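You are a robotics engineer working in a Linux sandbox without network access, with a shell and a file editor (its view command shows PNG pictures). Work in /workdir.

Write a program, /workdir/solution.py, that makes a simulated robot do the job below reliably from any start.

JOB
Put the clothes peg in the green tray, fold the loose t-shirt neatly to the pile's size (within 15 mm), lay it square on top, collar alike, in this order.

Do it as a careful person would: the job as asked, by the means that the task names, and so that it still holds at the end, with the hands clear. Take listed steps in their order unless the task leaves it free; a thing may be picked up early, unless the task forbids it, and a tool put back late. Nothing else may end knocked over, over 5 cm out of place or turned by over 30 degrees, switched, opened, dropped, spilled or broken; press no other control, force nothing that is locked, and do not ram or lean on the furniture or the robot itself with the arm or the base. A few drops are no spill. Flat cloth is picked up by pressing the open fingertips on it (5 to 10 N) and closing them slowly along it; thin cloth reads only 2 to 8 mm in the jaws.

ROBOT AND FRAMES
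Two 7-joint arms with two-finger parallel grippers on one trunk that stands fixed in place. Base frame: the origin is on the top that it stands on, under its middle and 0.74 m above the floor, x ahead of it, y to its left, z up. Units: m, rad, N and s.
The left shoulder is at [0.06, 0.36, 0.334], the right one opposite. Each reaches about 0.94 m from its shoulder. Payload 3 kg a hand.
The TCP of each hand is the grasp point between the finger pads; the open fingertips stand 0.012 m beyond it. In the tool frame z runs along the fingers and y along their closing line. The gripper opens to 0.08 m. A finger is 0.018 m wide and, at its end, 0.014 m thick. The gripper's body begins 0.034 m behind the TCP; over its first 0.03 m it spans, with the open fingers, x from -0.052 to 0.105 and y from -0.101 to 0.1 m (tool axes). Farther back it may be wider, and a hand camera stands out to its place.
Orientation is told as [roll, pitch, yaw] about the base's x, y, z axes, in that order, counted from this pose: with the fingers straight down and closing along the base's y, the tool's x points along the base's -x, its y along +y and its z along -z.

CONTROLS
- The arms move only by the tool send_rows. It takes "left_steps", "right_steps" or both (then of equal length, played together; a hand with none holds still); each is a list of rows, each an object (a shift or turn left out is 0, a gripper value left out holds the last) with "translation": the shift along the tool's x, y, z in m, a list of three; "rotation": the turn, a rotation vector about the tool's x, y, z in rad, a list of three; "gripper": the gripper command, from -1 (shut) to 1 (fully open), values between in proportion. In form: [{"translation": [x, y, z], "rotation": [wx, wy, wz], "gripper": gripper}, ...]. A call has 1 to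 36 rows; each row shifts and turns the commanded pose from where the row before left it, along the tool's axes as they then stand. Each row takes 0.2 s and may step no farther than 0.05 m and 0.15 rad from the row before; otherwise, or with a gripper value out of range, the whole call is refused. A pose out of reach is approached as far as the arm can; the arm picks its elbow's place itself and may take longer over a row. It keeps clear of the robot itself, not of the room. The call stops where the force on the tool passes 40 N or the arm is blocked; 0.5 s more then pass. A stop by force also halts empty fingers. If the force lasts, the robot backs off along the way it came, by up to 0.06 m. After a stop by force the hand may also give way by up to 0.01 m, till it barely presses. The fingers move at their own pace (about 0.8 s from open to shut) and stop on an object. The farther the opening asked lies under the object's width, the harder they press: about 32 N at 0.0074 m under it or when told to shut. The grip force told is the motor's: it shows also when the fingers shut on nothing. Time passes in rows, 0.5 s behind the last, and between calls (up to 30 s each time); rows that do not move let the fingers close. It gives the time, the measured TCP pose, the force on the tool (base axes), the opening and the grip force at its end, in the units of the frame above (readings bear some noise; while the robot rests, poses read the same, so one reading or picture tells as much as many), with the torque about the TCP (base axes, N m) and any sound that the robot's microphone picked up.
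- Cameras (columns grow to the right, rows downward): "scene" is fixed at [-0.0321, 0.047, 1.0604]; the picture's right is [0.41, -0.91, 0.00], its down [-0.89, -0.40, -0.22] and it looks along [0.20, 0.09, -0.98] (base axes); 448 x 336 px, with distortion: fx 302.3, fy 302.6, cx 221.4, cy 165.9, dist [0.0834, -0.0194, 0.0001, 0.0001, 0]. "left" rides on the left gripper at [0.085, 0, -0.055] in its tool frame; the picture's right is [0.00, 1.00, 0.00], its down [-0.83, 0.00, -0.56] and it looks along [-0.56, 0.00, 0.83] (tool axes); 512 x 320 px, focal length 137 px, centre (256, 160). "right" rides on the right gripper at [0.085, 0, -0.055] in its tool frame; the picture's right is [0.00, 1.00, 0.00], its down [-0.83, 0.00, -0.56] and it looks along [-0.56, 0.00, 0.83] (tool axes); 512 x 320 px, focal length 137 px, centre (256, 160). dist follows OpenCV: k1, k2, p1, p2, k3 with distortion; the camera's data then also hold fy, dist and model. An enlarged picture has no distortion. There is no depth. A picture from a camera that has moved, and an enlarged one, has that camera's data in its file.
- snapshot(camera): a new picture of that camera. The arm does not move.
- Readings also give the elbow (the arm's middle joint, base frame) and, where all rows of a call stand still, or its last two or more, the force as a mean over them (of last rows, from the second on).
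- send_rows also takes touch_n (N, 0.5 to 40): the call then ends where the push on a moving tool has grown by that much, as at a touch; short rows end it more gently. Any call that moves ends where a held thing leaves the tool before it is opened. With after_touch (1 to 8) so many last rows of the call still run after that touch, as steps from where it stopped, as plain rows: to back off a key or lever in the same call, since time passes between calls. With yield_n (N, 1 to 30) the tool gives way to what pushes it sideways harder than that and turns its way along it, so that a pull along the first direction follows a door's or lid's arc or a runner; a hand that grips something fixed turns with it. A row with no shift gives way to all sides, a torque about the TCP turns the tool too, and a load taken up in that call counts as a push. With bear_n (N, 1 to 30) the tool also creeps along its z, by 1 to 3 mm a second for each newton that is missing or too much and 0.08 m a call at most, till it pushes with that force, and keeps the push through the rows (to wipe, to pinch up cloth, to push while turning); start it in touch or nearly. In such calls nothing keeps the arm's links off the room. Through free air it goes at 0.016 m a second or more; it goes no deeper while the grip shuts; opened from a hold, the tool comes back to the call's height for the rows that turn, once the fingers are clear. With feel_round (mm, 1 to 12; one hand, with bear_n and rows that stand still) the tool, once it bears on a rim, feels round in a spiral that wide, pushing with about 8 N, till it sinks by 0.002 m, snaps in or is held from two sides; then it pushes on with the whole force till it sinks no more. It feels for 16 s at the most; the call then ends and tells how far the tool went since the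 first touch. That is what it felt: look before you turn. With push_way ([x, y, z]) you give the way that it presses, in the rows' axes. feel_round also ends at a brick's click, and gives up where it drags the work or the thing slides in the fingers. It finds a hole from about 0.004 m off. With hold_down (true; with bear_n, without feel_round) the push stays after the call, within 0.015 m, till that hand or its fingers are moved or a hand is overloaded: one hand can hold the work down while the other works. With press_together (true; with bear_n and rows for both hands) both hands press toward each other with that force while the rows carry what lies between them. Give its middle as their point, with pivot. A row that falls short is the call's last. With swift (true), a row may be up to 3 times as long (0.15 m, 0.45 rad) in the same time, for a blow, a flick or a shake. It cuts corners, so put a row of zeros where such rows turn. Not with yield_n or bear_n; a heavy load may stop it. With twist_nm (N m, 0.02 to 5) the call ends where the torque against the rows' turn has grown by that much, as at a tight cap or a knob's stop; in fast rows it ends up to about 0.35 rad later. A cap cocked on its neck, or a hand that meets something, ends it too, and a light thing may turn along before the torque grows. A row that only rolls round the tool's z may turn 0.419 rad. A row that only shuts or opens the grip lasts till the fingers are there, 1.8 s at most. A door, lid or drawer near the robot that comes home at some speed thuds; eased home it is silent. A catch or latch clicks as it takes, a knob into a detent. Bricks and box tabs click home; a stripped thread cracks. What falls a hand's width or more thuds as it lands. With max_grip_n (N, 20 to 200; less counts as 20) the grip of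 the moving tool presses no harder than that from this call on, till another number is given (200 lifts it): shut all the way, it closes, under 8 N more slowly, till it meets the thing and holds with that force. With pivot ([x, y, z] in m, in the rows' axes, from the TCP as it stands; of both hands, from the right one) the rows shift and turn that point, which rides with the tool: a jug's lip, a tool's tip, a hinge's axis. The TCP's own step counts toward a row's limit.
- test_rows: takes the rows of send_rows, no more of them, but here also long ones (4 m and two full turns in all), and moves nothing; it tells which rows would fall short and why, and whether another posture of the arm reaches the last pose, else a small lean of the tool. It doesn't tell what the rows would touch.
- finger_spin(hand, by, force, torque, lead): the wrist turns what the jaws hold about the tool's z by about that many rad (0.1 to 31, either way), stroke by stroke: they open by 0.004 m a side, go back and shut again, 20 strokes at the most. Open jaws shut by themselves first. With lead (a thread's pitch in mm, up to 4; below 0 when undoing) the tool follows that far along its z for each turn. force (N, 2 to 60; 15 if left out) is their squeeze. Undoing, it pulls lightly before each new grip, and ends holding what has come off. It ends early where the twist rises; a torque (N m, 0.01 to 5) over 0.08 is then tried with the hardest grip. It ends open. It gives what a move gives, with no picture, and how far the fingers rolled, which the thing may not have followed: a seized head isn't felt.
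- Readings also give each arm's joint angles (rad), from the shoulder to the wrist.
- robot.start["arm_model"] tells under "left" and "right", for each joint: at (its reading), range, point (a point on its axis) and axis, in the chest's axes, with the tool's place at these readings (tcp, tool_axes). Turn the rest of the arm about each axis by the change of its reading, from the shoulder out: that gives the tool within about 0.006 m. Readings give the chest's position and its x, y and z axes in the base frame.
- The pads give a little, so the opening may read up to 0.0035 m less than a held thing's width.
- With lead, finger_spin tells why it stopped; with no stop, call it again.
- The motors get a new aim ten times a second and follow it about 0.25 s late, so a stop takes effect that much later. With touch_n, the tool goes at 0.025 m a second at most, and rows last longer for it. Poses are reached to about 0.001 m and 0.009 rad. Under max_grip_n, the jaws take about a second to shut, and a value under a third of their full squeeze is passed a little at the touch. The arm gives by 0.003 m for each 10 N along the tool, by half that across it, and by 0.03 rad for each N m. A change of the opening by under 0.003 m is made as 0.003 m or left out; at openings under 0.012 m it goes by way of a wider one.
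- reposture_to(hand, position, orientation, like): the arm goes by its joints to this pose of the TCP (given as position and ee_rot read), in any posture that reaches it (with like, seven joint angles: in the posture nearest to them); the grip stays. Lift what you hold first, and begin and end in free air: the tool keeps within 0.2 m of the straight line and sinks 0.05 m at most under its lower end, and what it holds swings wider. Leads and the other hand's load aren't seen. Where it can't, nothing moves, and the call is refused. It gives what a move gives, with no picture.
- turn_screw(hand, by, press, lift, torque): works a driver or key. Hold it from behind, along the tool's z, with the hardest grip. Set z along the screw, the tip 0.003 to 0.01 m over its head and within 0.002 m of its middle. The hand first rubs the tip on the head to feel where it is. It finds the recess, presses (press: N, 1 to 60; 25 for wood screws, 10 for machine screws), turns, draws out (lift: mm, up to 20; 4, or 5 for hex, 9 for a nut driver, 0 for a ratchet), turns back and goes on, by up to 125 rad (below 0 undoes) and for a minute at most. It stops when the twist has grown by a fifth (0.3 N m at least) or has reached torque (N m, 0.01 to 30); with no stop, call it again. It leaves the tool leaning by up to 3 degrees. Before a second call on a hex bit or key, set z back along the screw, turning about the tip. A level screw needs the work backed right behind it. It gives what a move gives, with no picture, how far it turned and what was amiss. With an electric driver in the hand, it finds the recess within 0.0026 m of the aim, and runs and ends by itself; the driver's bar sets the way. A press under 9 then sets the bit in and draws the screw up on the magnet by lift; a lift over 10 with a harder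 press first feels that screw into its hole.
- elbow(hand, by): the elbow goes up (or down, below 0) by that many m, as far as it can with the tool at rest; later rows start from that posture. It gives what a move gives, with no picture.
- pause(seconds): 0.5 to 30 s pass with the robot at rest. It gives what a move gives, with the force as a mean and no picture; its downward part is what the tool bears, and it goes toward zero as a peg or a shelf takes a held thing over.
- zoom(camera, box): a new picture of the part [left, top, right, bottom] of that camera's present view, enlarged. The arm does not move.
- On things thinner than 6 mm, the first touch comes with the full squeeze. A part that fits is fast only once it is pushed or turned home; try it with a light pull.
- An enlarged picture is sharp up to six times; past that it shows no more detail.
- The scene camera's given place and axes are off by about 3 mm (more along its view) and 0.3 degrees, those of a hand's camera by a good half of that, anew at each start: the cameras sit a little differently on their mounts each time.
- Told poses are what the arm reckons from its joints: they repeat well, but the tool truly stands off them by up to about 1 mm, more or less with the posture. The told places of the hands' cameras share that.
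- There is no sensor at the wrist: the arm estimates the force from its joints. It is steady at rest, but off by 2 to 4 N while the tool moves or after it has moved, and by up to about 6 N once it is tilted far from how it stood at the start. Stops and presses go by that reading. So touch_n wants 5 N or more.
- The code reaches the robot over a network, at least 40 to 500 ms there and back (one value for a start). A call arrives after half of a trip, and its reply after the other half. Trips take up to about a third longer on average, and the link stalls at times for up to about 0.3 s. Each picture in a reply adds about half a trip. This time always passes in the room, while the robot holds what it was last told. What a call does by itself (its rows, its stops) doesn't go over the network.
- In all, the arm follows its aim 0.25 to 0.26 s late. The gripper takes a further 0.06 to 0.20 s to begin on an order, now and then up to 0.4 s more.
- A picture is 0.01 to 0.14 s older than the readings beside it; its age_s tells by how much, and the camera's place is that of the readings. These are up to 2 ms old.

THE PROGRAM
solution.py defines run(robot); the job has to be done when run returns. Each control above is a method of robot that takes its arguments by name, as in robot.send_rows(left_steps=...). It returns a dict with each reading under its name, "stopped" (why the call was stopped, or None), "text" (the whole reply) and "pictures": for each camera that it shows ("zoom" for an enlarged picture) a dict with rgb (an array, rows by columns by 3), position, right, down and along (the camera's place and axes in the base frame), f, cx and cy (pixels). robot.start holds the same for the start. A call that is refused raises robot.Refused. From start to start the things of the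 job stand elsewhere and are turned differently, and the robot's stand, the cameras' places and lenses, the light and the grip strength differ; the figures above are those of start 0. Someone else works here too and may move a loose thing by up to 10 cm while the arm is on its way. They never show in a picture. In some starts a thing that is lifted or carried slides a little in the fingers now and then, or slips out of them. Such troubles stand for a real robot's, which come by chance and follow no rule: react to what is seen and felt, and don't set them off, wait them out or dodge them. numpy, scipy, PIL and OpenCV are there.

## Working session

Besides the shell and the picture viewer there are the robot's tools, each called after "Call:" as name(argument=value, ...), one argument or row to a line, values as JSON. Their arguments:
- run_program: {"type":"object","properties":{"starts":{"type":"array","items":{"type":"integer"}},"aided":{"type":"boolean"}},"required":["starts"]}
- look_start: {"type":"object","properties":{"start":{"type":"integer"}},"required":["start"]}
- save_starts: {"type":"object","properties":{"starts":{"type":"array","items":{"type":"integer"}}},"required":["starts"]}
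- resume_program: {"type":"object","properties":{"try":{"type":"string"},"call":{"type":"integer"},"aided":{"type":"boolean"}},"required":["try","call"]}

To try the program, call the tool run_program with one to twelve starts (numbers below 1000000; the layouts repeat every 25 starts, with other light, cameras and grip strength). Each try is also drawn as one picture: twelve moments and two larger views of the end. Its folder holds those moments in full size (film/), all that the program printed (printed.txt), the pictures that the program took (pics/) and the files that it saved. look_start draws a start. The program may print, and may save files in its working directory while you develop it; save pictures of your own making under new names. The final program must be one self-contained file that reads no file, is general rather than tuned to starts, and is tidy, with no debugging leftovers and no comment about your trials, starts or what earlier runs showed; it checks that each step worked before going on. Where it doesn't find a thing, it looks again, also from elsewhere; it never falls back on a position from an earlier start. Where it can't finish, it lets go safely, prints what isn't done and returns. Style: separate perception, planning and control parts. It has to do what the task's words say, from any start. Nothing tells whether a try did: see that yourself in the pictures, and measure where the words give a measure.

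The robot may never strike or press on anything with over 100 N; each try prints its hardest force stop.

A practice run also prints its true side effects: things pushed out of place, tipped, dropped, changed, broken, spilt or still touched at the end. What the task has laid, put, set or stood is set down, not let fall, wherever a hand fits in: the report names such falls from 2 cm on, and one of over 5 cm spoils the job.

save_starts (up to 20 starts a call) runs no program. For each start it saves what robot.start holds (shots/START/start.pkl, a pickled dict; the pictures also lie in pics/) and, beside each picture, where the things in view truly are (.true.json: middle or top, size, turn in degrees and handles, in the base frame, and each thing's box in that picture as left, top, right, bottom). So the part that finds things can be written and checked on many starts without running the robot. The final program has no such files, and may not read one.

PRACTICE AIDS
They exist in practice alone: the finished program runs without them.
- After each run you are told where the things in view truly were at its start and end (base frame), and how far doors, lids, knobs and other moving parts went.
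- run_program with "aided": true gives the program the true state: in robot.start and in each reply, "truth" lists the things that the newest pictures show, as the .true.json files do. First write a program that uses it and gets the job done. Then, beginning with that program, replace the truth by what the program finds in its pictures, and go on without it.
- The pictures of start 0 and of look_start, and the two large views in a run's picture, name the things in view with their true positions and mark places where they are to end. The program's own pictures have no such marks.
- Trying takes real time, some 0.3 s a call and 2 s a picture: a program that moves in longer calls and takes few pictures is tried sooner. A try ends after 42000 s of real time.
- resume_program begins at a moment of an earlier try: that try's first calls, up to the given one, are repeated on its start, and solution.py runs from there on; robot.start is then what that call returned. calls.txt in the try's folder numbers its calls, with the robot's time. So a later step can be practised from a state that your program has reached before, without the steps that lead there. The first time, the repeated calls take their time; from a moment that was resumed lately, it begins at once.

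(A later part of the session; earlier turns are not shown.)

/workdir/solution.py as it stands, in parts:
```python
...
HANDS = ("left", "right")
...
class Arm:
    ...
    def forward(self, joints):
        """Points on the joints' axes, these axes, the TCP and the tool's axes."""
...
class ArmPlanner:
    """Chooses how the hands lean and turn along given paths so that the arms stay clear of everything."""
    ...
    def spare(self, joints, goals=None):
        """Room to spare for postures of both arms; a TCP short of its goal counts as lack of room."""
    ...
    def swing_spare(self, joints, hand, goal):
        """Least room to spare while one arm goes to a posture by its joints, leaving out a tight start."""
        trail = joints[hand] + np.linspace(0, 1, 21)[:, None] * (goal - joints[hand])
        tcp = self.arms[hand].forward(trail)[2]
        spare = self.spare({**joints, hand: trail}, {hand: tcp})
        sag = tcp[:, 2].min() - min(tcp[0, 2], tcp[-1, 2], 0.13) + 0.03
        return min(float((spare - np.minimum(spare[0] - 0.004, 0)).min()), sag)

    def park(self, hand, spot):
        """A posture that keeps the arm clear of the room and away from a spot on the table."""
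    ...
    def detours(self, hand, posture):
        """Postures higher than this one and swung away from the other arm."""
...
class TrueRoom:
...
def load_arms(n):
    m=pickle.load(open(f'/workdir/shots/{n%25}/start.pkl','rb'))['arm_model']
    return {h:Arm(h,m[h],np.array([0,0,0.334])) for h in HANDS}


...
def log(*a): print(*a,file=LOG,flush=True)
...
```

```bash
cd /workdir; tail -4 runs/018_start55/log.txt | cut -c1-250; cat > /tmp/c.py <<'E'
import os,re; os.chdir('/tmp/999_start55')
exec(open('/workdir/solution.py').read())
np.set_printoptions(precision=3,suppress=True,linewidth=160)
A=load_arms(5); P=ArmPlanner(A,TrueRoom(5)); a=np.array
L=open('/workdir/runs/018_start55/log.txt').read()
Q={h:a(eval(re.findall(h+r' p=.*J=(\[.*\])',L)[-1])) for h in HANDS}; print(P.spare(Q))
for h in HANDS:
    for d in P.detours(h,Q[h])+[P.park(h,a([0.33,0.02]))]:
        trail=Q[h]+np.linspace(0,1,21)[:,None]*(d-Q[h]); tcp=A[h].forward(trail)[2]; s=P.spare({**Q,h:trail},{h:tcp})
        print(h,d,round(P.swing_spare(Q,h,d),3),s.min(0).argmin(),s.min(),s.min(1).argmin())
E
python /tmp/c.py
```

```text
#8 send_rows 6 cpu 0.0 real 24.2s t=174.0 stop=None
    left p=[0.2201, 0.1556, 0.1502] rot=[-0.258, 0.25, -1.468] F=[-0.8, 0.6, -2.4] w=0.0248 g=0.0 J=[-1.663, 0.403, 2.443, 2.915, -0.229, 0.913, -0.396]
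    right p=[0.2212, -0.1047, 0.1499] rot=[0.342, -0.149, 1.665] F=[1.3, 1.6, -1.3] w=0.0248 g=0.1 J=[0.421, -0.318, 0.504, 2.897, 0.716, 0.812, -1.374]
    cloth [[0.207, 0.047, 0.008], [0.21, -0.007, 0.026], [0.334, -0.003, 0.02], [0.316, 0.055, 0.017]] neck [0.201, 0.019, 0.015] open 0.25 top 0.058
[0.193 0.174 0.175 0.354 0.096 0.252 0.272 0.016 0.432 0.488 0.314 0.295 0.029 0.178 0.177 0.348 0.102 0.249 0.26  0.02  0.466 0.59  0.591 0.6   0.088]
left [ 0.906 -0.413  0.     2.586 -0.     0.969 -0.394] -0.005 7 0.016373999999999982 0
left [ 0.406 -0.413  0.     2.586 -0.     0.969 -0.394] -0.005 7 0.016373999999999982 0
left [-0.094 -0.413  0.     2.586 -0.     0.969 -0.394] -0.005 7 0.016373999999999982 0
left [-0.6   -0.348  0.     2.528 -0.     0.961  0.   ] -0.001 7 0.016373999999999982 0
right [ 1.008 -0.413  0.     2.586  0.     0.968 -0.46 ] -0.013 13 -0.012660068317667757 20
right [ 0.508 -0.413  0.     2.586  0.     0.968 -0.46 ] 0.005 0 0.00463147141498187 20
right [ 0.008 -0.413  0.     2.586  0.     0.968 -0.46 ] 0.015 0 0.014654408663529798 15
right [-0.4   -0.347  0.     2.528  0.     0.961  0.   ] 0.02 7 0.019974000000000033 0
```

View /workdir/runs/018_start55/film.png

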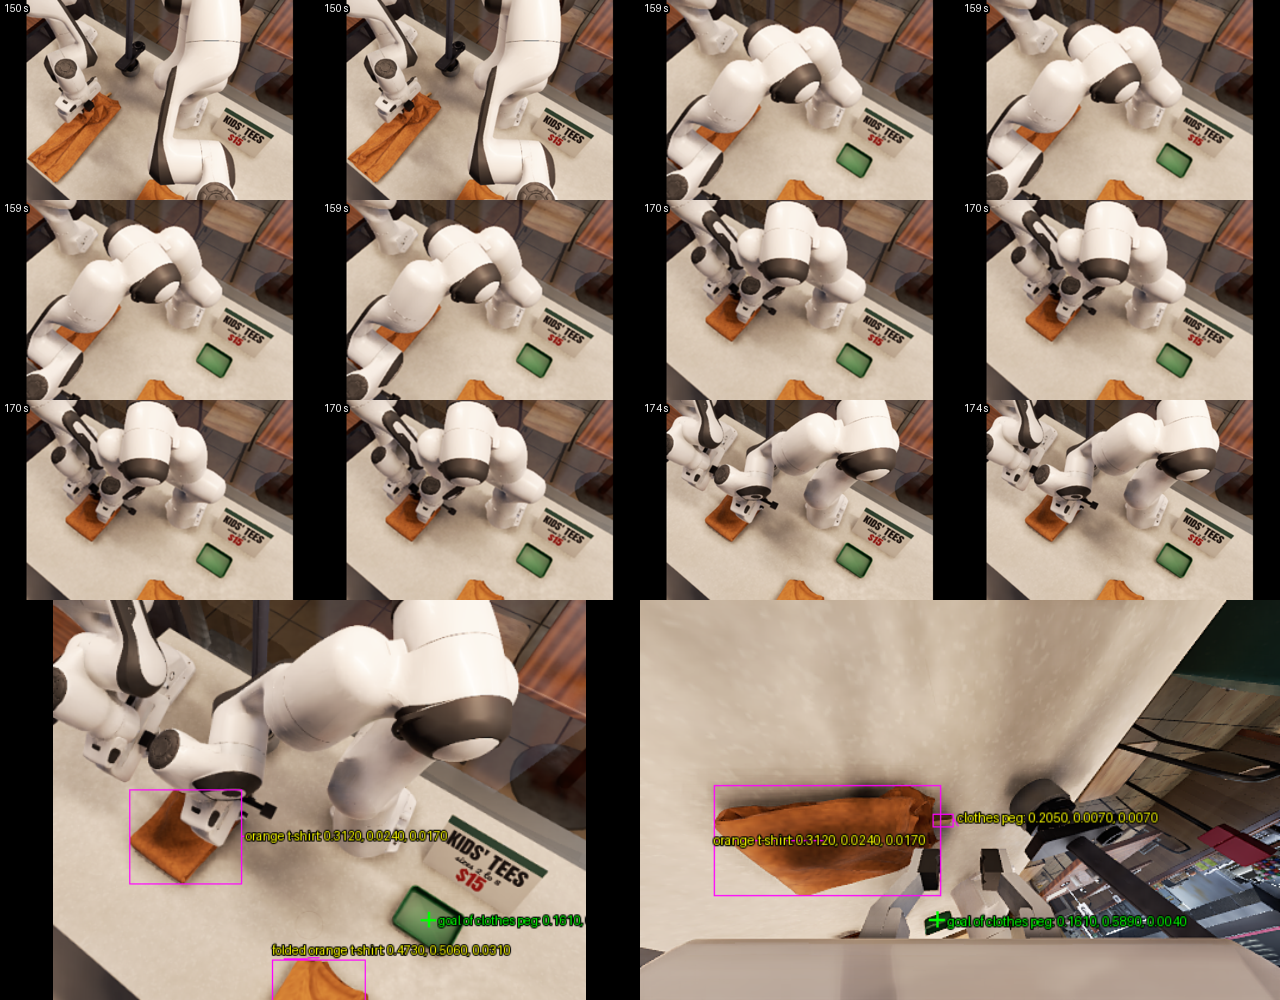

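```bash
cd /workdir && ls && cat src/10_geom.py && cat src/40_arm.py
```

```text
dev
old
pics
runs
shots
solution.py
src
start0
import heapq
import itertools
import math

import cv2
import numpy as np
from scipy import ndimage, optimize
from scipy.spatial.transform import Rotation

cv2.setNumThreads(1)

HANDS = ("left", "right")
OTHER = {"left": "right", "right": "left"}
SHOULDER = {"left": np.array([0.06, 0.36]), "right": np.array([0.06, -0.36])}
FINGERS_DOWN = np.diag([-1.0, 1.0, -1.0])
FULL_OPENING = 0.08


class Trouble(Exception):
    """A step did not work out; the message says which."""


# ================================================================ geometry

def unit(v):
    v = np.asarray(v, float)
    return v / np.maximum(np.linalg.norm(v, axis=-1, keepdims=True), 1e-9)


def heading(v):
    v = np.asarray(v)
    return np.arctan2(v[..., 1], v[..., 0])


def direction(angle):
    return np.stack([np.cos(angle), np.sin(angle)], -1)


def left_of(v):
    return np.asarray(v)[..., ::-1] * [-1, 1]


def wrap(angle, period=2 * math.pi):
    return (angle + period / 2) % period - period / 2


def dist(a, b):
    return np.linalg.norm(np.asarray(a, float) - b, axis=-1)


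def turn_2d(angle):
    c, s = math.cos(angle), math.sin(angle)
    return np.array([[c, -s], [s, c]])


def pose(xy, z, yaw, pitch=0.0, roll=0.0):
    """A hand's pose: x, y, z, roll, pitch, yaw."""
    return np.array([xy[0], xy[1], z, roll, pitch, yaw], float)


def raised(hand_pose, z):
    return np.r_[hand_pose[:2], z, hand_pose[3:]]


def tool_axes(angles):
    angles = np.asarray(angles, float)
    turns = Rotation.from_euler("xyz", angles.reshape(-1, 3)).as_matrix()
    return turns.reshape(angles.shape + (3,)) @ FINGERS_DOWN


class Box:
    """A rectangle on the table: centre, heading of its first axis, size along both axes, height."""

    def __init__(self, centre, angle, size, height=0.0):
        self.centre, self.angle = np.array(centre, float), float(angle)
        self.size, self.height = np.array(size, float), height

    def local(self, points):
        return (np.asarray(points) - self.centre) @ turn_2d(self.angle)

    def world(self, points):
        return np.asarray(points) @ turn_2d(self.angle).T + self.centre

    def corners(self):
        return self.world(np.array([[1, 1], [-1, 1], [-1, -1], [1, -1]]) * self.size / 2)

    def gap(self, points):
        """Distance from the outline, below 0 inside."""
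        over = np.abs(self.local(points)) - self.size / 2
        return np.linalg.norm(np.maximum(over, 0), axis=-1) + np.minimum(over.max(-1), 0)


# ================================================================ planning: arms

HAND_BALLS = np.array([(0.0, 0.0, -0.075, 0.055), (0.0, 0.065, -0.07, 0.042), (0.0, -0.065, -0.07, 0.042),
                       (0.08, 0.0, -0.065, 0.032), (0.0, 0.0, -0.14, 0.055), (0.0, 0.0, -0.22, 0.06)])
BALL_RADII = np.r_[0.07, 0.06, 0.075, 0.065, 0.065, 0.065, 0.07, HAND_BALLS[:, 3]]
HAND_UNDERSIDE = np.array([(0.02, 0.1, -0.036), (-0.02, 0.1, -0.036), (0.02, -0.1, -0.036), (-0.02, -0.1, -0.036),
                           (-0.052, 0.0, -0.036), (0.105, 0.02, -0.038), (0.105, -0.02, -0.038)])
POST_FOOT, POST_POLE, POST_RADIUS, BASE_RADIUS = np.array([0.0, 0.0]), np.array([-0.05, 0.0]), 0.045, 0.085
COMFORT = 0.03

PINCHING = (0.0, 0.45, 0.25)
SETTING_DOWN = (0.2, 0.45, 0.35)
LOW = (0.35, 0.6, 0.5)
ALOFT = (0.8, 0.9, 0.7)
RIGID = (0.0, 0.0, 0.0)


class Arm:
    """Kinematics of one arm, for many postures at once, and the least-motion rule by which it follows rows."""

    def __init__(self, hand, model, chest):
        self.sense = -1 if hand == "left" else 1
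        self.shoulder = SHOULDER[hand]
        self.zero = np.array(model["at"])
        self.limits = np.array(model["range"])
        self.points = np.array(model["point"]) + chest
        self.axes = unit(model["axis"])
        self.skew = np.cross(np.eye(3), self.axes[:, None])
        self.tcp = np.array(model["tcp"]) + chest
        self.tool = np.array(model["tool_axes"]).T

    def forward(self, joints):
        """Points on the joints' axes, these axes, the TCP and the tool's axes."""
        change = (joints - self.zero)[..., None, None]
        steps = np.eye(3) + np.sin(change) * self.skew + (1 - np.cos(change)) * (self.skew @ self.skew)
        turn, shift, points, axes = np.eye(3), np.zeros(joints.shape[:-1] + (3,)), [], []
        for i in range(7):
            points.append(turn @ self.points[i] + shift)
            turn = turn @ steps[..., i, :, :]
            axes.append(turn @ self.axes[i])
            shift = points[i] - turn @ self.points[i]
        return np.stack(points, -2), np.stack(axes, -2), turn @ self.tcp + shift, turn @ self.tool

    def follow(self, joints, position, goal_axes, rounds=2):
        for _ in range(rounds):
            points, axes, tcp, tool = self.forward(joints)
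            jacobian = np.concatenate([np.cross(axes, tcp[..., None, :] - points), axes], -1)
            error = np.concatenate([position - tcp, np.cross(tool, goal_axes, axis=-2).sum(-1) / 2], -1)
            step = np.linalg.solve(jacobian.swapaxes(-1, -2) @ jacobian + 1e-4 * np.eye(6), error[..., None])
            step = (jacobian @ step)[..., 0]
            joints = joints + step / np.maximum(np.abs(step).max(-1, keepdims=True) / 0.4, 1)
        return joints

    def posture(self, poses):
        """Joint angles for these poses with the elbow up."""
        bearing = heading(poses[..., :2] - self.shoulder)
        joints = np.zeros(poses.shape[:-1] + (7,)) + [0, 0, 0, 2.1, 0, 1.04, 0]
        joints[..., 0], joints[..., 6] = self.sense * bearing, self.sense * (bearing - poses[..., 5])
        return self.follow(joints, poses[..., :3], tool_axes(poses[..., 3:]), rounds=7)

    def pose_at(self, joints):
        _, _, tcp, tool = self.forward(joints)
        angles = Rotation.from_matrix(tool @ FINGERS_DOWN).as_euler("xyz")
        return np.r_[tcp, angles[:2], self.yaw_of(joints, angles[2])]

    def yaw_of(self, joints, yaw):
        """The yaw counted through as the wrist's joints have turned."""
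        rough = self.sense * (joints[0] + joints[2] - joints[6] - joints[4] * math.cos(joints[5]))
        return rough + wrap(yaw - rough)

    def shape(self, joints):
        """Centres of the balls that stand in for links and hand, points under the hand's body, and the TCP."""
        p, _, tcp, tool = self.forward(joints)
        upper, elbow, wrist = p[..., 2, :], p[..., 3, :], p[..., 4, :]
        links = [0.4 * p[..., 1, :] + 0.6 * upper, upper] + [elbow + s * (wrist - elbow) for s in np.linspace(0, 1, 5)]
        on_tool = lambda local: tcp[..., None, :] + local @ tool.swapaxes(-1, -2)
        return np.concatenate([np.stack(links, -2), on_tool(HAND_BALLS[:, :3])], -2), on_tool(HAND_UNDERSIDE), tcp


def cut(waypoints, counts):
    """Divides each leg of waypoints (..., n, 6) into that many equal steps; the first waypoint stays."""
    at = np.r_[0, np.concatenate([i + np.arange(1, n + 1) / n for i, n in enumerate(counts)] or [[]])]
    weights = np.maximum(1 - np.abs(at[:, None] - np.arange(waypoints.shape[-2])), 0)
    return weights @ waypoints


def steps_needed(paths, step, turn):
    legs = np.abs(np.diff(np.stack(list(paths)), axis=1))
    need = np.maximum(np.linalg.norm(legs[..., :3], axis=-1) / step, np.linalg.norm(legs[..., 3:], axis=-1) / turn)
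    return np.maximum(np.ceil(need.max(0) - 0.01), 1).astype(int)


class ArmPlanner:
    """Chooses how the hands lean and turn along given paths so that the arms stay clear of everything."""

    def __init__(self, arms, room):
        self.arms, self.room = arms, room
        self.random = np.random.default_rng(0)

    def room_spare(self, hand, joints, balls, underside):
        """Room to spare (m) between one arm and the things around it, one figure per kind of thing."""
        limits, flat, z = self.arms[hand].limits, balls[..., :2], balls[..., 2]
        column = lambda centre, top: np.hypot(dist(flat, centre), np.maximum(z - top, 0)) - BALL_RADII
        spare = [self.room.wall_gap(flat) - BALL_RADII - 0.02,
                 column(POST_FOOT, 0.1) - POST_RADIUS + 0.005,
                 column(POST_POLE, 2.0) - POST_RADIUS,
                 column(SHOULDER[OTHER[hand]], 0.38) - BASE_RADIUS - 0.02,
                 column(SHOULDER[hand], 0.34)[..., 6:] - BASE_RADIUS,
                 z[..., :7] - BALL_RADII[:7] - 0.05,
                 2 * (underside[..., 2] - 0.018),
                 0.2 * (np.minimum(joints - limits[:, 0], limits[:, 1] - joints) - 0.04)]
        for thing in self.room.things():
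            spare.append(np.maximum(thing.gap(underside[..., :2]) - 0.02, 4 * (underside[..., 2] - thing.height - 0.004)))
            if thing.height > 0.08:
                spare.append(np.hypot(np.maximum(thing.gap(flat), 0), np.maximum(z - thing.height, 0)) - BALL_RADII - 0.02)
        return np.stack([s.min(-1) for s in spare], -1)

    def spare(self, joints, goals=None):
        """Room to spare for postures of both arms; a TCP short of its goal counts as lack of room."""
        balls, parts = {}, []
        for hand in joints:
            balls[hand], underside, tcp = self.arms[hand].shape(joints[hand])
            if goals is None or hand in goals:
                parts.append(self.room_spare(hand, joints[hand], balls[hand], underside))
            if goals and hand in goals:
                parts.append(2 * COMFORT - 15 * dist(tcp, goals[hand])[..., None])
        if len(balls) == 2:
            a, b = balls.values()
            squares = (a * a).sum(-1)[..., None] + (b * b).sum(-1)[..., None, :] - 2 * a @ b.swapaxes(-1, -2)
            gaps = np.sqrt(np.maximum(squares, 0)) - BALL_RADII[:, None] - BALL_RADII
            parts.append(gaps.min((-1, -2))[..., None] - 0.03)
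        shape = np.broadcast_shapes(*[p.shape[:-1] for p in parts])
        return np.concatenate([np.broadcast_to(p, shape + p.shape[-1:]) for p in parts], -1)

    def rehearse(self, joints, tracks):
        """Room to spare along tracks (tries, steps, 6). An arm without joints starts with its elbow up."""
        trails = {hand: q for hand, q in joints.items() if hand not in tracks}
        for hand, track in tracks.items():
            arm, axes, trail = self.arms[hand], tool_axes(track[..., 3:]), []
            q = np.tile(joints[hand], (len(track), 1)) if hand in joints else arm.posture(track[:, 0])
            for i in range(track.shape[1]):
                q = arm.follow(q, track[:, i, :3], axes[:, i])
                trail.append(q)
            trails[hand] = np.stack(trail, 1)
        return self.spare(trails, {hand: track[..., :3] for hand, track in tracks.items()})

    def route(self, joints, paths, slack, generations=10):
        """Bends the waypoints' angles within slack. A hand without joints may also take hold half a turn round.

        Returns the waypoints and the least room to spare along them."""
        paths = {hand: np.array(path, float) for hand, path in paths.items()}
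        slack, counts = np.array(slack, float), steps_needed(paths.values(), 0.07, 0.35)
        options = []
        for hand, path in paths.items():
            turned = path[:, 5] - heading(path[:, :2] - SHOULDER[hand])
            middle = round((-0.78 * (1 if hand == "left" else -1) - turned.mean()) / math.pi - 0.5)
            options.append([0] if hand in joints else [middle, middle + 1])
        turns = np.array(list(itertools.product(*options)))
        bends = np.zeros(turns.shape + slack.shape)
        for generation in range(generations):
            tries = {hand: np.tile(path, (len(turns), 1, 1)) for hand, path in paths.items()}
            for i, hand in enumerate(paths):
                tries[hand][..., 3:] += bends[:, i] * slack
                tries[hand][..., 5] += math.pi * turns[:, i, None]
            spare = self.rehearse(joints, {hand: cut(t, counts) for hand, t in tries.items()})
            lack = np.maximum(1 - spare / COMFORT, 0) ** 2
            cost = lack.max(1).sum(-1) + lack.mean(1).sum(-1) + 0.6 * (bends ** 2).sum((1, 3)).mean(-1)
            order = np.argsort(cost)[:12]
            if cost[order[0]] < 0.15 or not slack.any() or generation == generations - 1:
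                return {hand: t[order[0]] for hand, t in tries.items()}, float(spare[order[0]].min())
            parents = order[(self.random.random((84, len(paths))) ** 2 * len(order)).astype(int)]
            columns = np.arange(len(paths))
            noise = self.random.normal(size=(84, len(paths)) + slack.shape)
            noise = ndimage.gaussian_filter1d(noise, 0.8, axis=2) + 0.5 * self.random.normal(size=noise[:, :, :1].shape)
            spread = 0.7 * 0.78 ** generation * self.random.random((84, len(paths), 1, 3))
            turns = np.concatenate([turns[order], turns[parents, columns]])
            bends = np.concatenate([bends[order], np.clip(0.95 * bends[parents, columns] + spread * noise, -1, 1)])

    def swing_spare(self, joints, hand, goal):
        """Least room to spare while one arm goes to a posture by its joints, leaving out a tight start."""
        trail = joints[hand] + np.linspace(0, 1, 21)[:, None] * (goal - joints[hand])
        tcp = self.arms[hand].forward(trail)[2]
        spare = self.spare({**joints, hand: trail}, {hand: tcp})
        sag = tcp[:, 2].min() - min(tcp[0, 2], tcp[-1, 2], 0.13) + 0.03
        return min(float((spare - np.minimum(spare[0] - 0.004, 0)).min()), sag)

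    def park(self, hand, spot):
        """A posture that keeps the arm clear of the room and away from a spot on the table."""
        bearings = np.linspace(-2.2, 2.2, 23)
        poses = np.array([pose(SHOULDER[hand] + r * direction(b), 0.3, b) for b in bearings for r in (0.42, 0.52)])
        postures = self.arms[hand].posture(poses)
        spare = self.spare({hand: postures}, {hand: poses[:, :3]}).min(-1)
        outwards = -self.arms[hand].sense * wrap(poses[:, 5] - heading(spot - SHOULDER[hand]))
        return postures[np.argmax(40 * np.minimum(spare, COMFORT) - np.abs(outwards - 1.45))]

    def detours(self, hand, posture):
        """Postures higher than this one and swung away from the other arm."""
        arm = self.arms[hand]
        at = arm.pose_at(posture)
        bearing, reach = heading(at[:2] - arm.shoulder), np.clip(dist(at[:2], arm.shoulder), 0.4, 0.6)
        poses = np.array([pose(arm.shoulder + reach * direction(bearing - arm.sense * swing), 0.3,
                               bearing - arm.sense * swing + 0.7 * (at[5] - bearing)) for swing in (0.0, 0.5, 1.0)])
        postures = arm.posture(poses)
        return list(postures[self.spare({hand: postures}, {hand: poses[:, :3]}).min(-1) > 0])

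    def transit(self, joints, goals, barred):
        """The shortest series of one-arm swings (hand, posture) to the goals; an arm without a goal stays."""
        stops = {hand: [joints[hand]] for hand in HANDS}
        for hand, goal in goals.items():
            if np.abs(goal - joints[hand]).max() > 0.03:
                stops[hand].append(goal)
        end = tuple(len(stops[hand]) - 1 for hand in HANDS)
        for hand in goals:
            stops[hand] += [detour for stop in stops[hand] for detour in self.detours(hand, stop)]
        postures = lambda state: {hand: stops[hand][i] for hand, i in zip(HANDS, state)}
        queue, reached = [(0.0, (0, 0), ())], set()
        while queue:
            cost, state, moves = heapq.heappop(queue)
            if state in reached:
                continue
            if moves:
                before, hand = moves[-1]
                goal = postures(state)[hand]
                if any(hand == h and np.abs(np.r_[before_q - np.r_[tuple(postures(before).values())], q - goal]).max() < 0.1
                       for h, before_q, q in barred) or self.swing_spare(postures(before), hand, goal) < 0:
                    continue
            reached.add(state)
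            if state == end:
                states = [before for before, _ in moves[1:]] + [state]
                return [(hand, postures(after)[hand]) for (_, hand), after in zip(moves, states)]
            for side, hand in enumerate(HANDS):
                for i, stop in enumerate(stops[hand]):
                    after = (i, state[1]) if side == 0 else (state[0], i)
                    if after not in reached:
                        length = 1 + 0.2 * np.abs(stop - stops[hand][state[side]]).max()
                        heapq.heappush(queue, (cost + length, after, moves + ((state, hand),)))
        raise Trouble("the arms found no free way")
```

```bash
cd /workdir && cat src/60_control.py && cat dev/explib.py dev/exp.py dev/logbot.py dev/room_truth.py dev/mk.sh
```

```text
# ================================================================ control

HOVER = 0.11
PINCH_HEIGHT = 0.015
PINCH_OPENING = 0.035
CAMERA_IN_TOOL = np.array([0.085, 0.0, -0.055])


class Hands:
    """Moves the two arms; every move is rehearsed first and checked afterwards."""

    def __init__(self, robot, planner):
        self.robot, self.planner, self.reading = robot, planner, robot.start

    def call(self, control, **arguments):
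        reply = getattr(self.robot, control)(**arguments)
        if "left_position" in reply:
            self.reading = reply
        return reply

    def joints(self, hands=HANDS):
        return {hand: np.array(self.reading[hand + "_joint angles"]) for hand in hands}

    def pose(self, hand):
        now = np.r_[self.reading[hand + "_position"], self.reading[hand + "_ee_rot"]]
        now[5] = self.planner.arms[hand].yaw_of(self.joints()[hand], now[5])
        return now

    def opening(self, hand):
        return self.reading[hand + "_gripper_width"]

    def force(self, hand):
        return np.array(self.reading[hand + "_force"])

    def holds(self, hand):
        return self.reading[hand + "_grasp_force"] > 4 and self.opening(hand) > 0.0007

    def play(self, paths, step=0.045, opening=None, **options):
        """Sends rows through the waypoints. Returns whether the hands got to the last one."""
        paths = {hand: np.vstack([self.pose(hand), path]) for hand, path in paths.items()}
        counts, rows = steps_needed(paths.values(), step, 0.105), {}
        grip = {} if opening is None else {"gripper": 2 * opening / FULL_OPENING - 1}
        tracks = {hand: cut(path, counts) for hand, path in paths.items()}
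        for hand, track in tracks.items():
            axes = tool_axes(track[:, 3:])
            shifts = np.einsum("nji,nj->ni", axes[:-1], np.diff(track[:, :3], axis=0))
            turns = Rotation.from_matrix(axes[:-1].swapaxes(1, 2) @ axes[1:]).as_rotvec()
            rows[hand] = [{"translation": s.tolist(), "rotation": t.tolist(), **grip} for s, t in zip(shifts, turns)]
        for first in range(0, counts.sum(), 36):
            last = min(first + 36, counts.sum())
            reply = self.call("send_rows", **{hand + "_steps": r[first:last] for hand, r in rows.items()}, **options)
            if reply["stopped"] or any(dist(self.pose(hand)[:3], tracks[hand][last, :3]) > 0.012 for hand in rows):
                return False
        return True

    def move(self, paths, slack, **options):
        """Like play, after bending the hands' angles so that the arms stay clear."""
        paths = {hand: [self.pose(hand), *path] for hand, path in paths.items()}
        route, spare = self.planner.route(self.joints(), paths, [RIGID, *slack])
        if spare < -0.02:
            raise Trouble("there is no room for the arms to make a move")
        return self.play({hand: path[1:] for hand, path in route.items()}, **options)

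    def set_opening(self, hands, *openings):
        rows = [{"gripper": 2 * opening / FULL_OPENING - 1} for opening in openings]
        self.call("send_rows", **{hand + "_steps": rows for hand in hands})

    def swing(self, hand, posture):
        goal = self.planner.arms[hand].pose_at(posture)
        try:
            self.call("reposture_to", hand=hand, position=goal[:3].tolist(), orientation=wrap(goal[3:]).tolist(),
                      like=posture.tolist())
        except self.robot.Refused:
            return False
        return np.abs(self.joints()[hand] - posture).max() < 0.5 and dist(self.pose(hand)[:3], goal[:3]) < 0.02

    def go_to(self, goals):
        """Brings the arms into the given postures through free air, by another way where one is refused."""
        barred = []
        while len(barred) < 10:
            for hand, posture in self.planner.transit(self.joints(), goals, barred):
                before = np.concatenate(list(self.joints().values()))
                if not self.swing(hand, posture):
                    barred.append((hand, before, posture))
                    break
            else:
                return
        raise Trouble("the arms found no free way")

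    def pinch(self, hands):
        """Closes the fingers slowly along the cloth. Returns the hands that got hold of it."""
        openings = np.linspace(self.opening(hands[0]), 0, 5)[1:]
        rows = [{"translation": [0, 0, 1e-4], "gripper": 2 * opening / FULL_OPENING - 1} for opening in openings]
        self.call("send_rows", **{hand + "_steps": rows + [{"gripper": -1}] for hand in hands})
        return [hand for hand in hands if self.holds(hand)]


def setup(robot):
    robot=LogRobot(robot); n=startno()
    return robot,Hands(robot,ArmPlanner(load_arms(n),TrueRoom(n)))
def rise(H,hs=HANDS,z=0.14,**k):
    hs=[h for h in hs if H.pose(h)[2]<z-0.03]
    if hs: H.play({h:[raised(H.pose(h),z)] for h in hs},**k)
def look(H,c):
    rise(H); P=H.planner; c=np.array(c)
    H.go_to({'left':P.park('left',c),'right':P.arms['right'].posture(pose(c+0.03*direction(0.6),0.46,0.6,pitch=0.25))})
    H.call('zoom',camera='right',box=[112,10,400,190])
    return cloth(H.call('snapshot',camera='right'))
def full(paths,slack):
    out={}
    for h,p in paths.items():
        a,b=raised(p[0],p[0][2]+0.115),raised(p[-1],p[-1][2]+0.1)
        if len(paths)==2:
            for w,i in ((a,0),(b,-1)):
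                d=p[i][:2]-paths[OTHER[h]][i][:2]; w[:2]+=unit(d)*max(0,0.26-np.linalg.norm(d))/2
        out[h]=[a,*p,b]
    return out,[LOW,*slack,LOW]
def op(H,paths,slack,step=0.035,opening=PINCH_OPENING,release=0.035,hold=False,cuts=(),bear=None):
    paths,slack=full(paths,slack); P=H.planner; hs=list(paths)
    idle={h:P.park(h,paths[hs[0]][1][:2]) for h in HANDS if h not in paths}
    route,spare=P.route(idle,paths,slack); log('route spare',round(spare,3))
    rise(H); H.go_to({**idle,**{h:P.arms[h].posture(route[h][0]) for h in hs}})
    for h in hs: route[h][:,5]+=2*math.pi*round((H.pose(h)[5]-route[h][0,5])/2/math.pi)
    if not (H.play({h:[raised(route[h][1],route[h][1,2]+0.04)] for h in hs},opening=opening) and H.play({h:[route[h][1]] for h in hs},step=0.015)): raise Trouble('approach')
    if bear: H.call('send_rows',**{h+'_steps':[{'gripper':2*w/0.08-1} for w in np.linspace(opening,0,6)[[0,0,1,2,3,4,5,5]]] for h in hs},bear_n=bear)
    else: log('held',H.pinch(hs))
    b=[2,*[c+1 for c in cuts],len(slack)-1]
    for i,j in zip(b,b[1:]):
        ok=H.move({h:route[h][i:j] for h in hs},slack[i:j],step=step); log('ok',ok)
        if not ok: raise Trouble('short')
        if j<len(slack)-1: H.call('snapshot',camera='scene')
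    if not hold: H.set_opening(hs,release); H.play({h:[raised(H.pose(h),H.pose(h)[2]+0.04),route[h][-1]] for h in hs})
def op2(H,a,b,slack,**k):
    o=[{'left':a,'right':b},{'left':b,'right':a}]; s=[H.planner.route({},*full(p,slack))[1] for p in o]; log('assign',s)
    op(H,o[int(np.argmax(s))],slack,**k)
def fold_path(g,p0,n,yaw,k=0.0,zend=0.028,hs=0.85,zp=0.015):
    d=(np.array(g)-p0)@n; foot=g-d*n; e=d-k
    return [pose(g,zp,yaw),pose(foot+0.7*d*n,0.015+0.6*d*hs+0.005,yaw),pose(foot,0.022+d*hs,yaw),pose(foot-0.7*e*n,0.022+0.55*d*hs,yaw),pose(foot-e*n,zend,yaw)]
FOLD=[PINCHING,LOW,LOW,LOW,SETTING_DOWN]
def run(robot):
    robot,H=setup(robot); A=np.array
    n=A([1,0.]); p0=A([0.412,0])
    op(H,{'left':fold_path(A([0.603,0.088]),p0,n,1.57,zend=0.05,hs=0.8),'right':fold_path(A([0.603,-0.037]),p0,n,1.57,zend=0.05,hs=0.8)},FOLD,opening=0.025,release=0.025,step=0.035)
    look(H,(0.33,0.02))


LOG=open('log.txt','w')
def log(*a): print(*a,file=LOG,flush=True)
def cloth(r):
    for t in (r.get('truth') or []):
        if isinstance(t,dict) and t.get('name')=='orange t-shirt': return t
class LogRobot:
    def __init__(s,r): s.r=r; s.start=r.start; s.Refused=r.Refused; s.n=0; s.t=time.time(); s.truth=r.start
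    def __getattr__(s,name):
        def call(**k):
            t=time.time(); cpu=t-s.t; s.n+=1
            try: r=getattr(s.r,name)(**k)
            except s.r.Refused as e:
                log(f'#{s.n} {name} REFUSED {str(e)[:300]}'); s.t=time.time(); raise
            s.t=time.time(); n=len(k.get('left_steps') or k.get('right_steps') or [])
            if r.get('truth'): s.truth=r
            log(f'#{s.n} {name} {k.get("hand") or k.get("camera") or n} cpu {cpu:.1f} real {s.t-t:.1f}s t={r.get("time_s")} stop={r.get("stopped")}')
            if 'left_position' in r:
                for h in HANDS:
                    if h==k.get('hand') or h+'_steps' in k or name=='pause': log(f'    {h} p={r.get(h+"_position")} rot={r.get(h+"_ee_rot")} F={r.get(h+"_force")} w={r.get(h+"_gripper_width")} g={r.get(h+"_grasp_force")} J={r[h+"_joint angles"]}')
            extra=[l for l in r['text'].split('\n') if not l.startswith(('left_','right_','time_s','chest','left joints','right joints','taken','stops so far')) and 'times; it has' not in l]
            if extra: log('    TEXT',' | '.join(extra)[:400])
            c=cloth(r)
            if c and name=='send_rows': log('    cloth',c['own_corners'],'neck',c['neck'],'open',c['lies_open'],'top',c['top_z'])
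            return r
        return call


import os, sys, time, pickle
sys.path.insert(0,'/workdir/dev')
from truthroom import truth_room
def startno(): return int(os.getcwd().split('start')[-1].split('_')[0])
def runno(): return int(os.getcwd().split('/')[-1].split('_')[0])
class TrueRoom:
    def __init__(s,n):
        r=truth_room(n); s.r=r; a=heading(r['along'])
        s.table=Box(r['along']*(r['s0']+r['s1'])/2+r['back']*(r['front_t']+r['back_t'])/2,a,(r['s1']-r['s0'],r['back_t']-r['front_t']))
        s.pile=Box(r['pile']['centre'][:2],math.radians(r['pile']['yaw']+90),(0.229,0.189),0.042)
        s.tray=Box(r['tray']['centre'][:2],math.radians(r['tray']['yaw']),(0.13,0.10),0.028)
        s.sign=Box(r['sign'],a,(0.21,0.117),0.134)
    def wall_gap(s,p):
        l=s.table.local(p); a=s.table.size[0]/2-0.03-np.abs(l[...,0]); b=s.table.size[1]/2-l[...,1]
        return np.minimum(b+0.095,np.hypot(np.maximum(a,0),np.maximum(b,0))+np.minimum(np.maximum(a,b),0))
    def things(s): return [s.pile,s.tray,s.sign]
def load_arms(n):
    m=pickle.load(open(f'/workdir/shots/{n%25}/start.pkl','rb'))['arm_model']
    return {h:Arm(h,m[h],np.array([0,0,0.334])) for h in HANDS}
cd /workdir; cat src/10_geom.py src/40_arm.py src/60_control.py dev/room_truth.py dev/logbot.py dev/explib.py dev/exp.py > solution.py
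```

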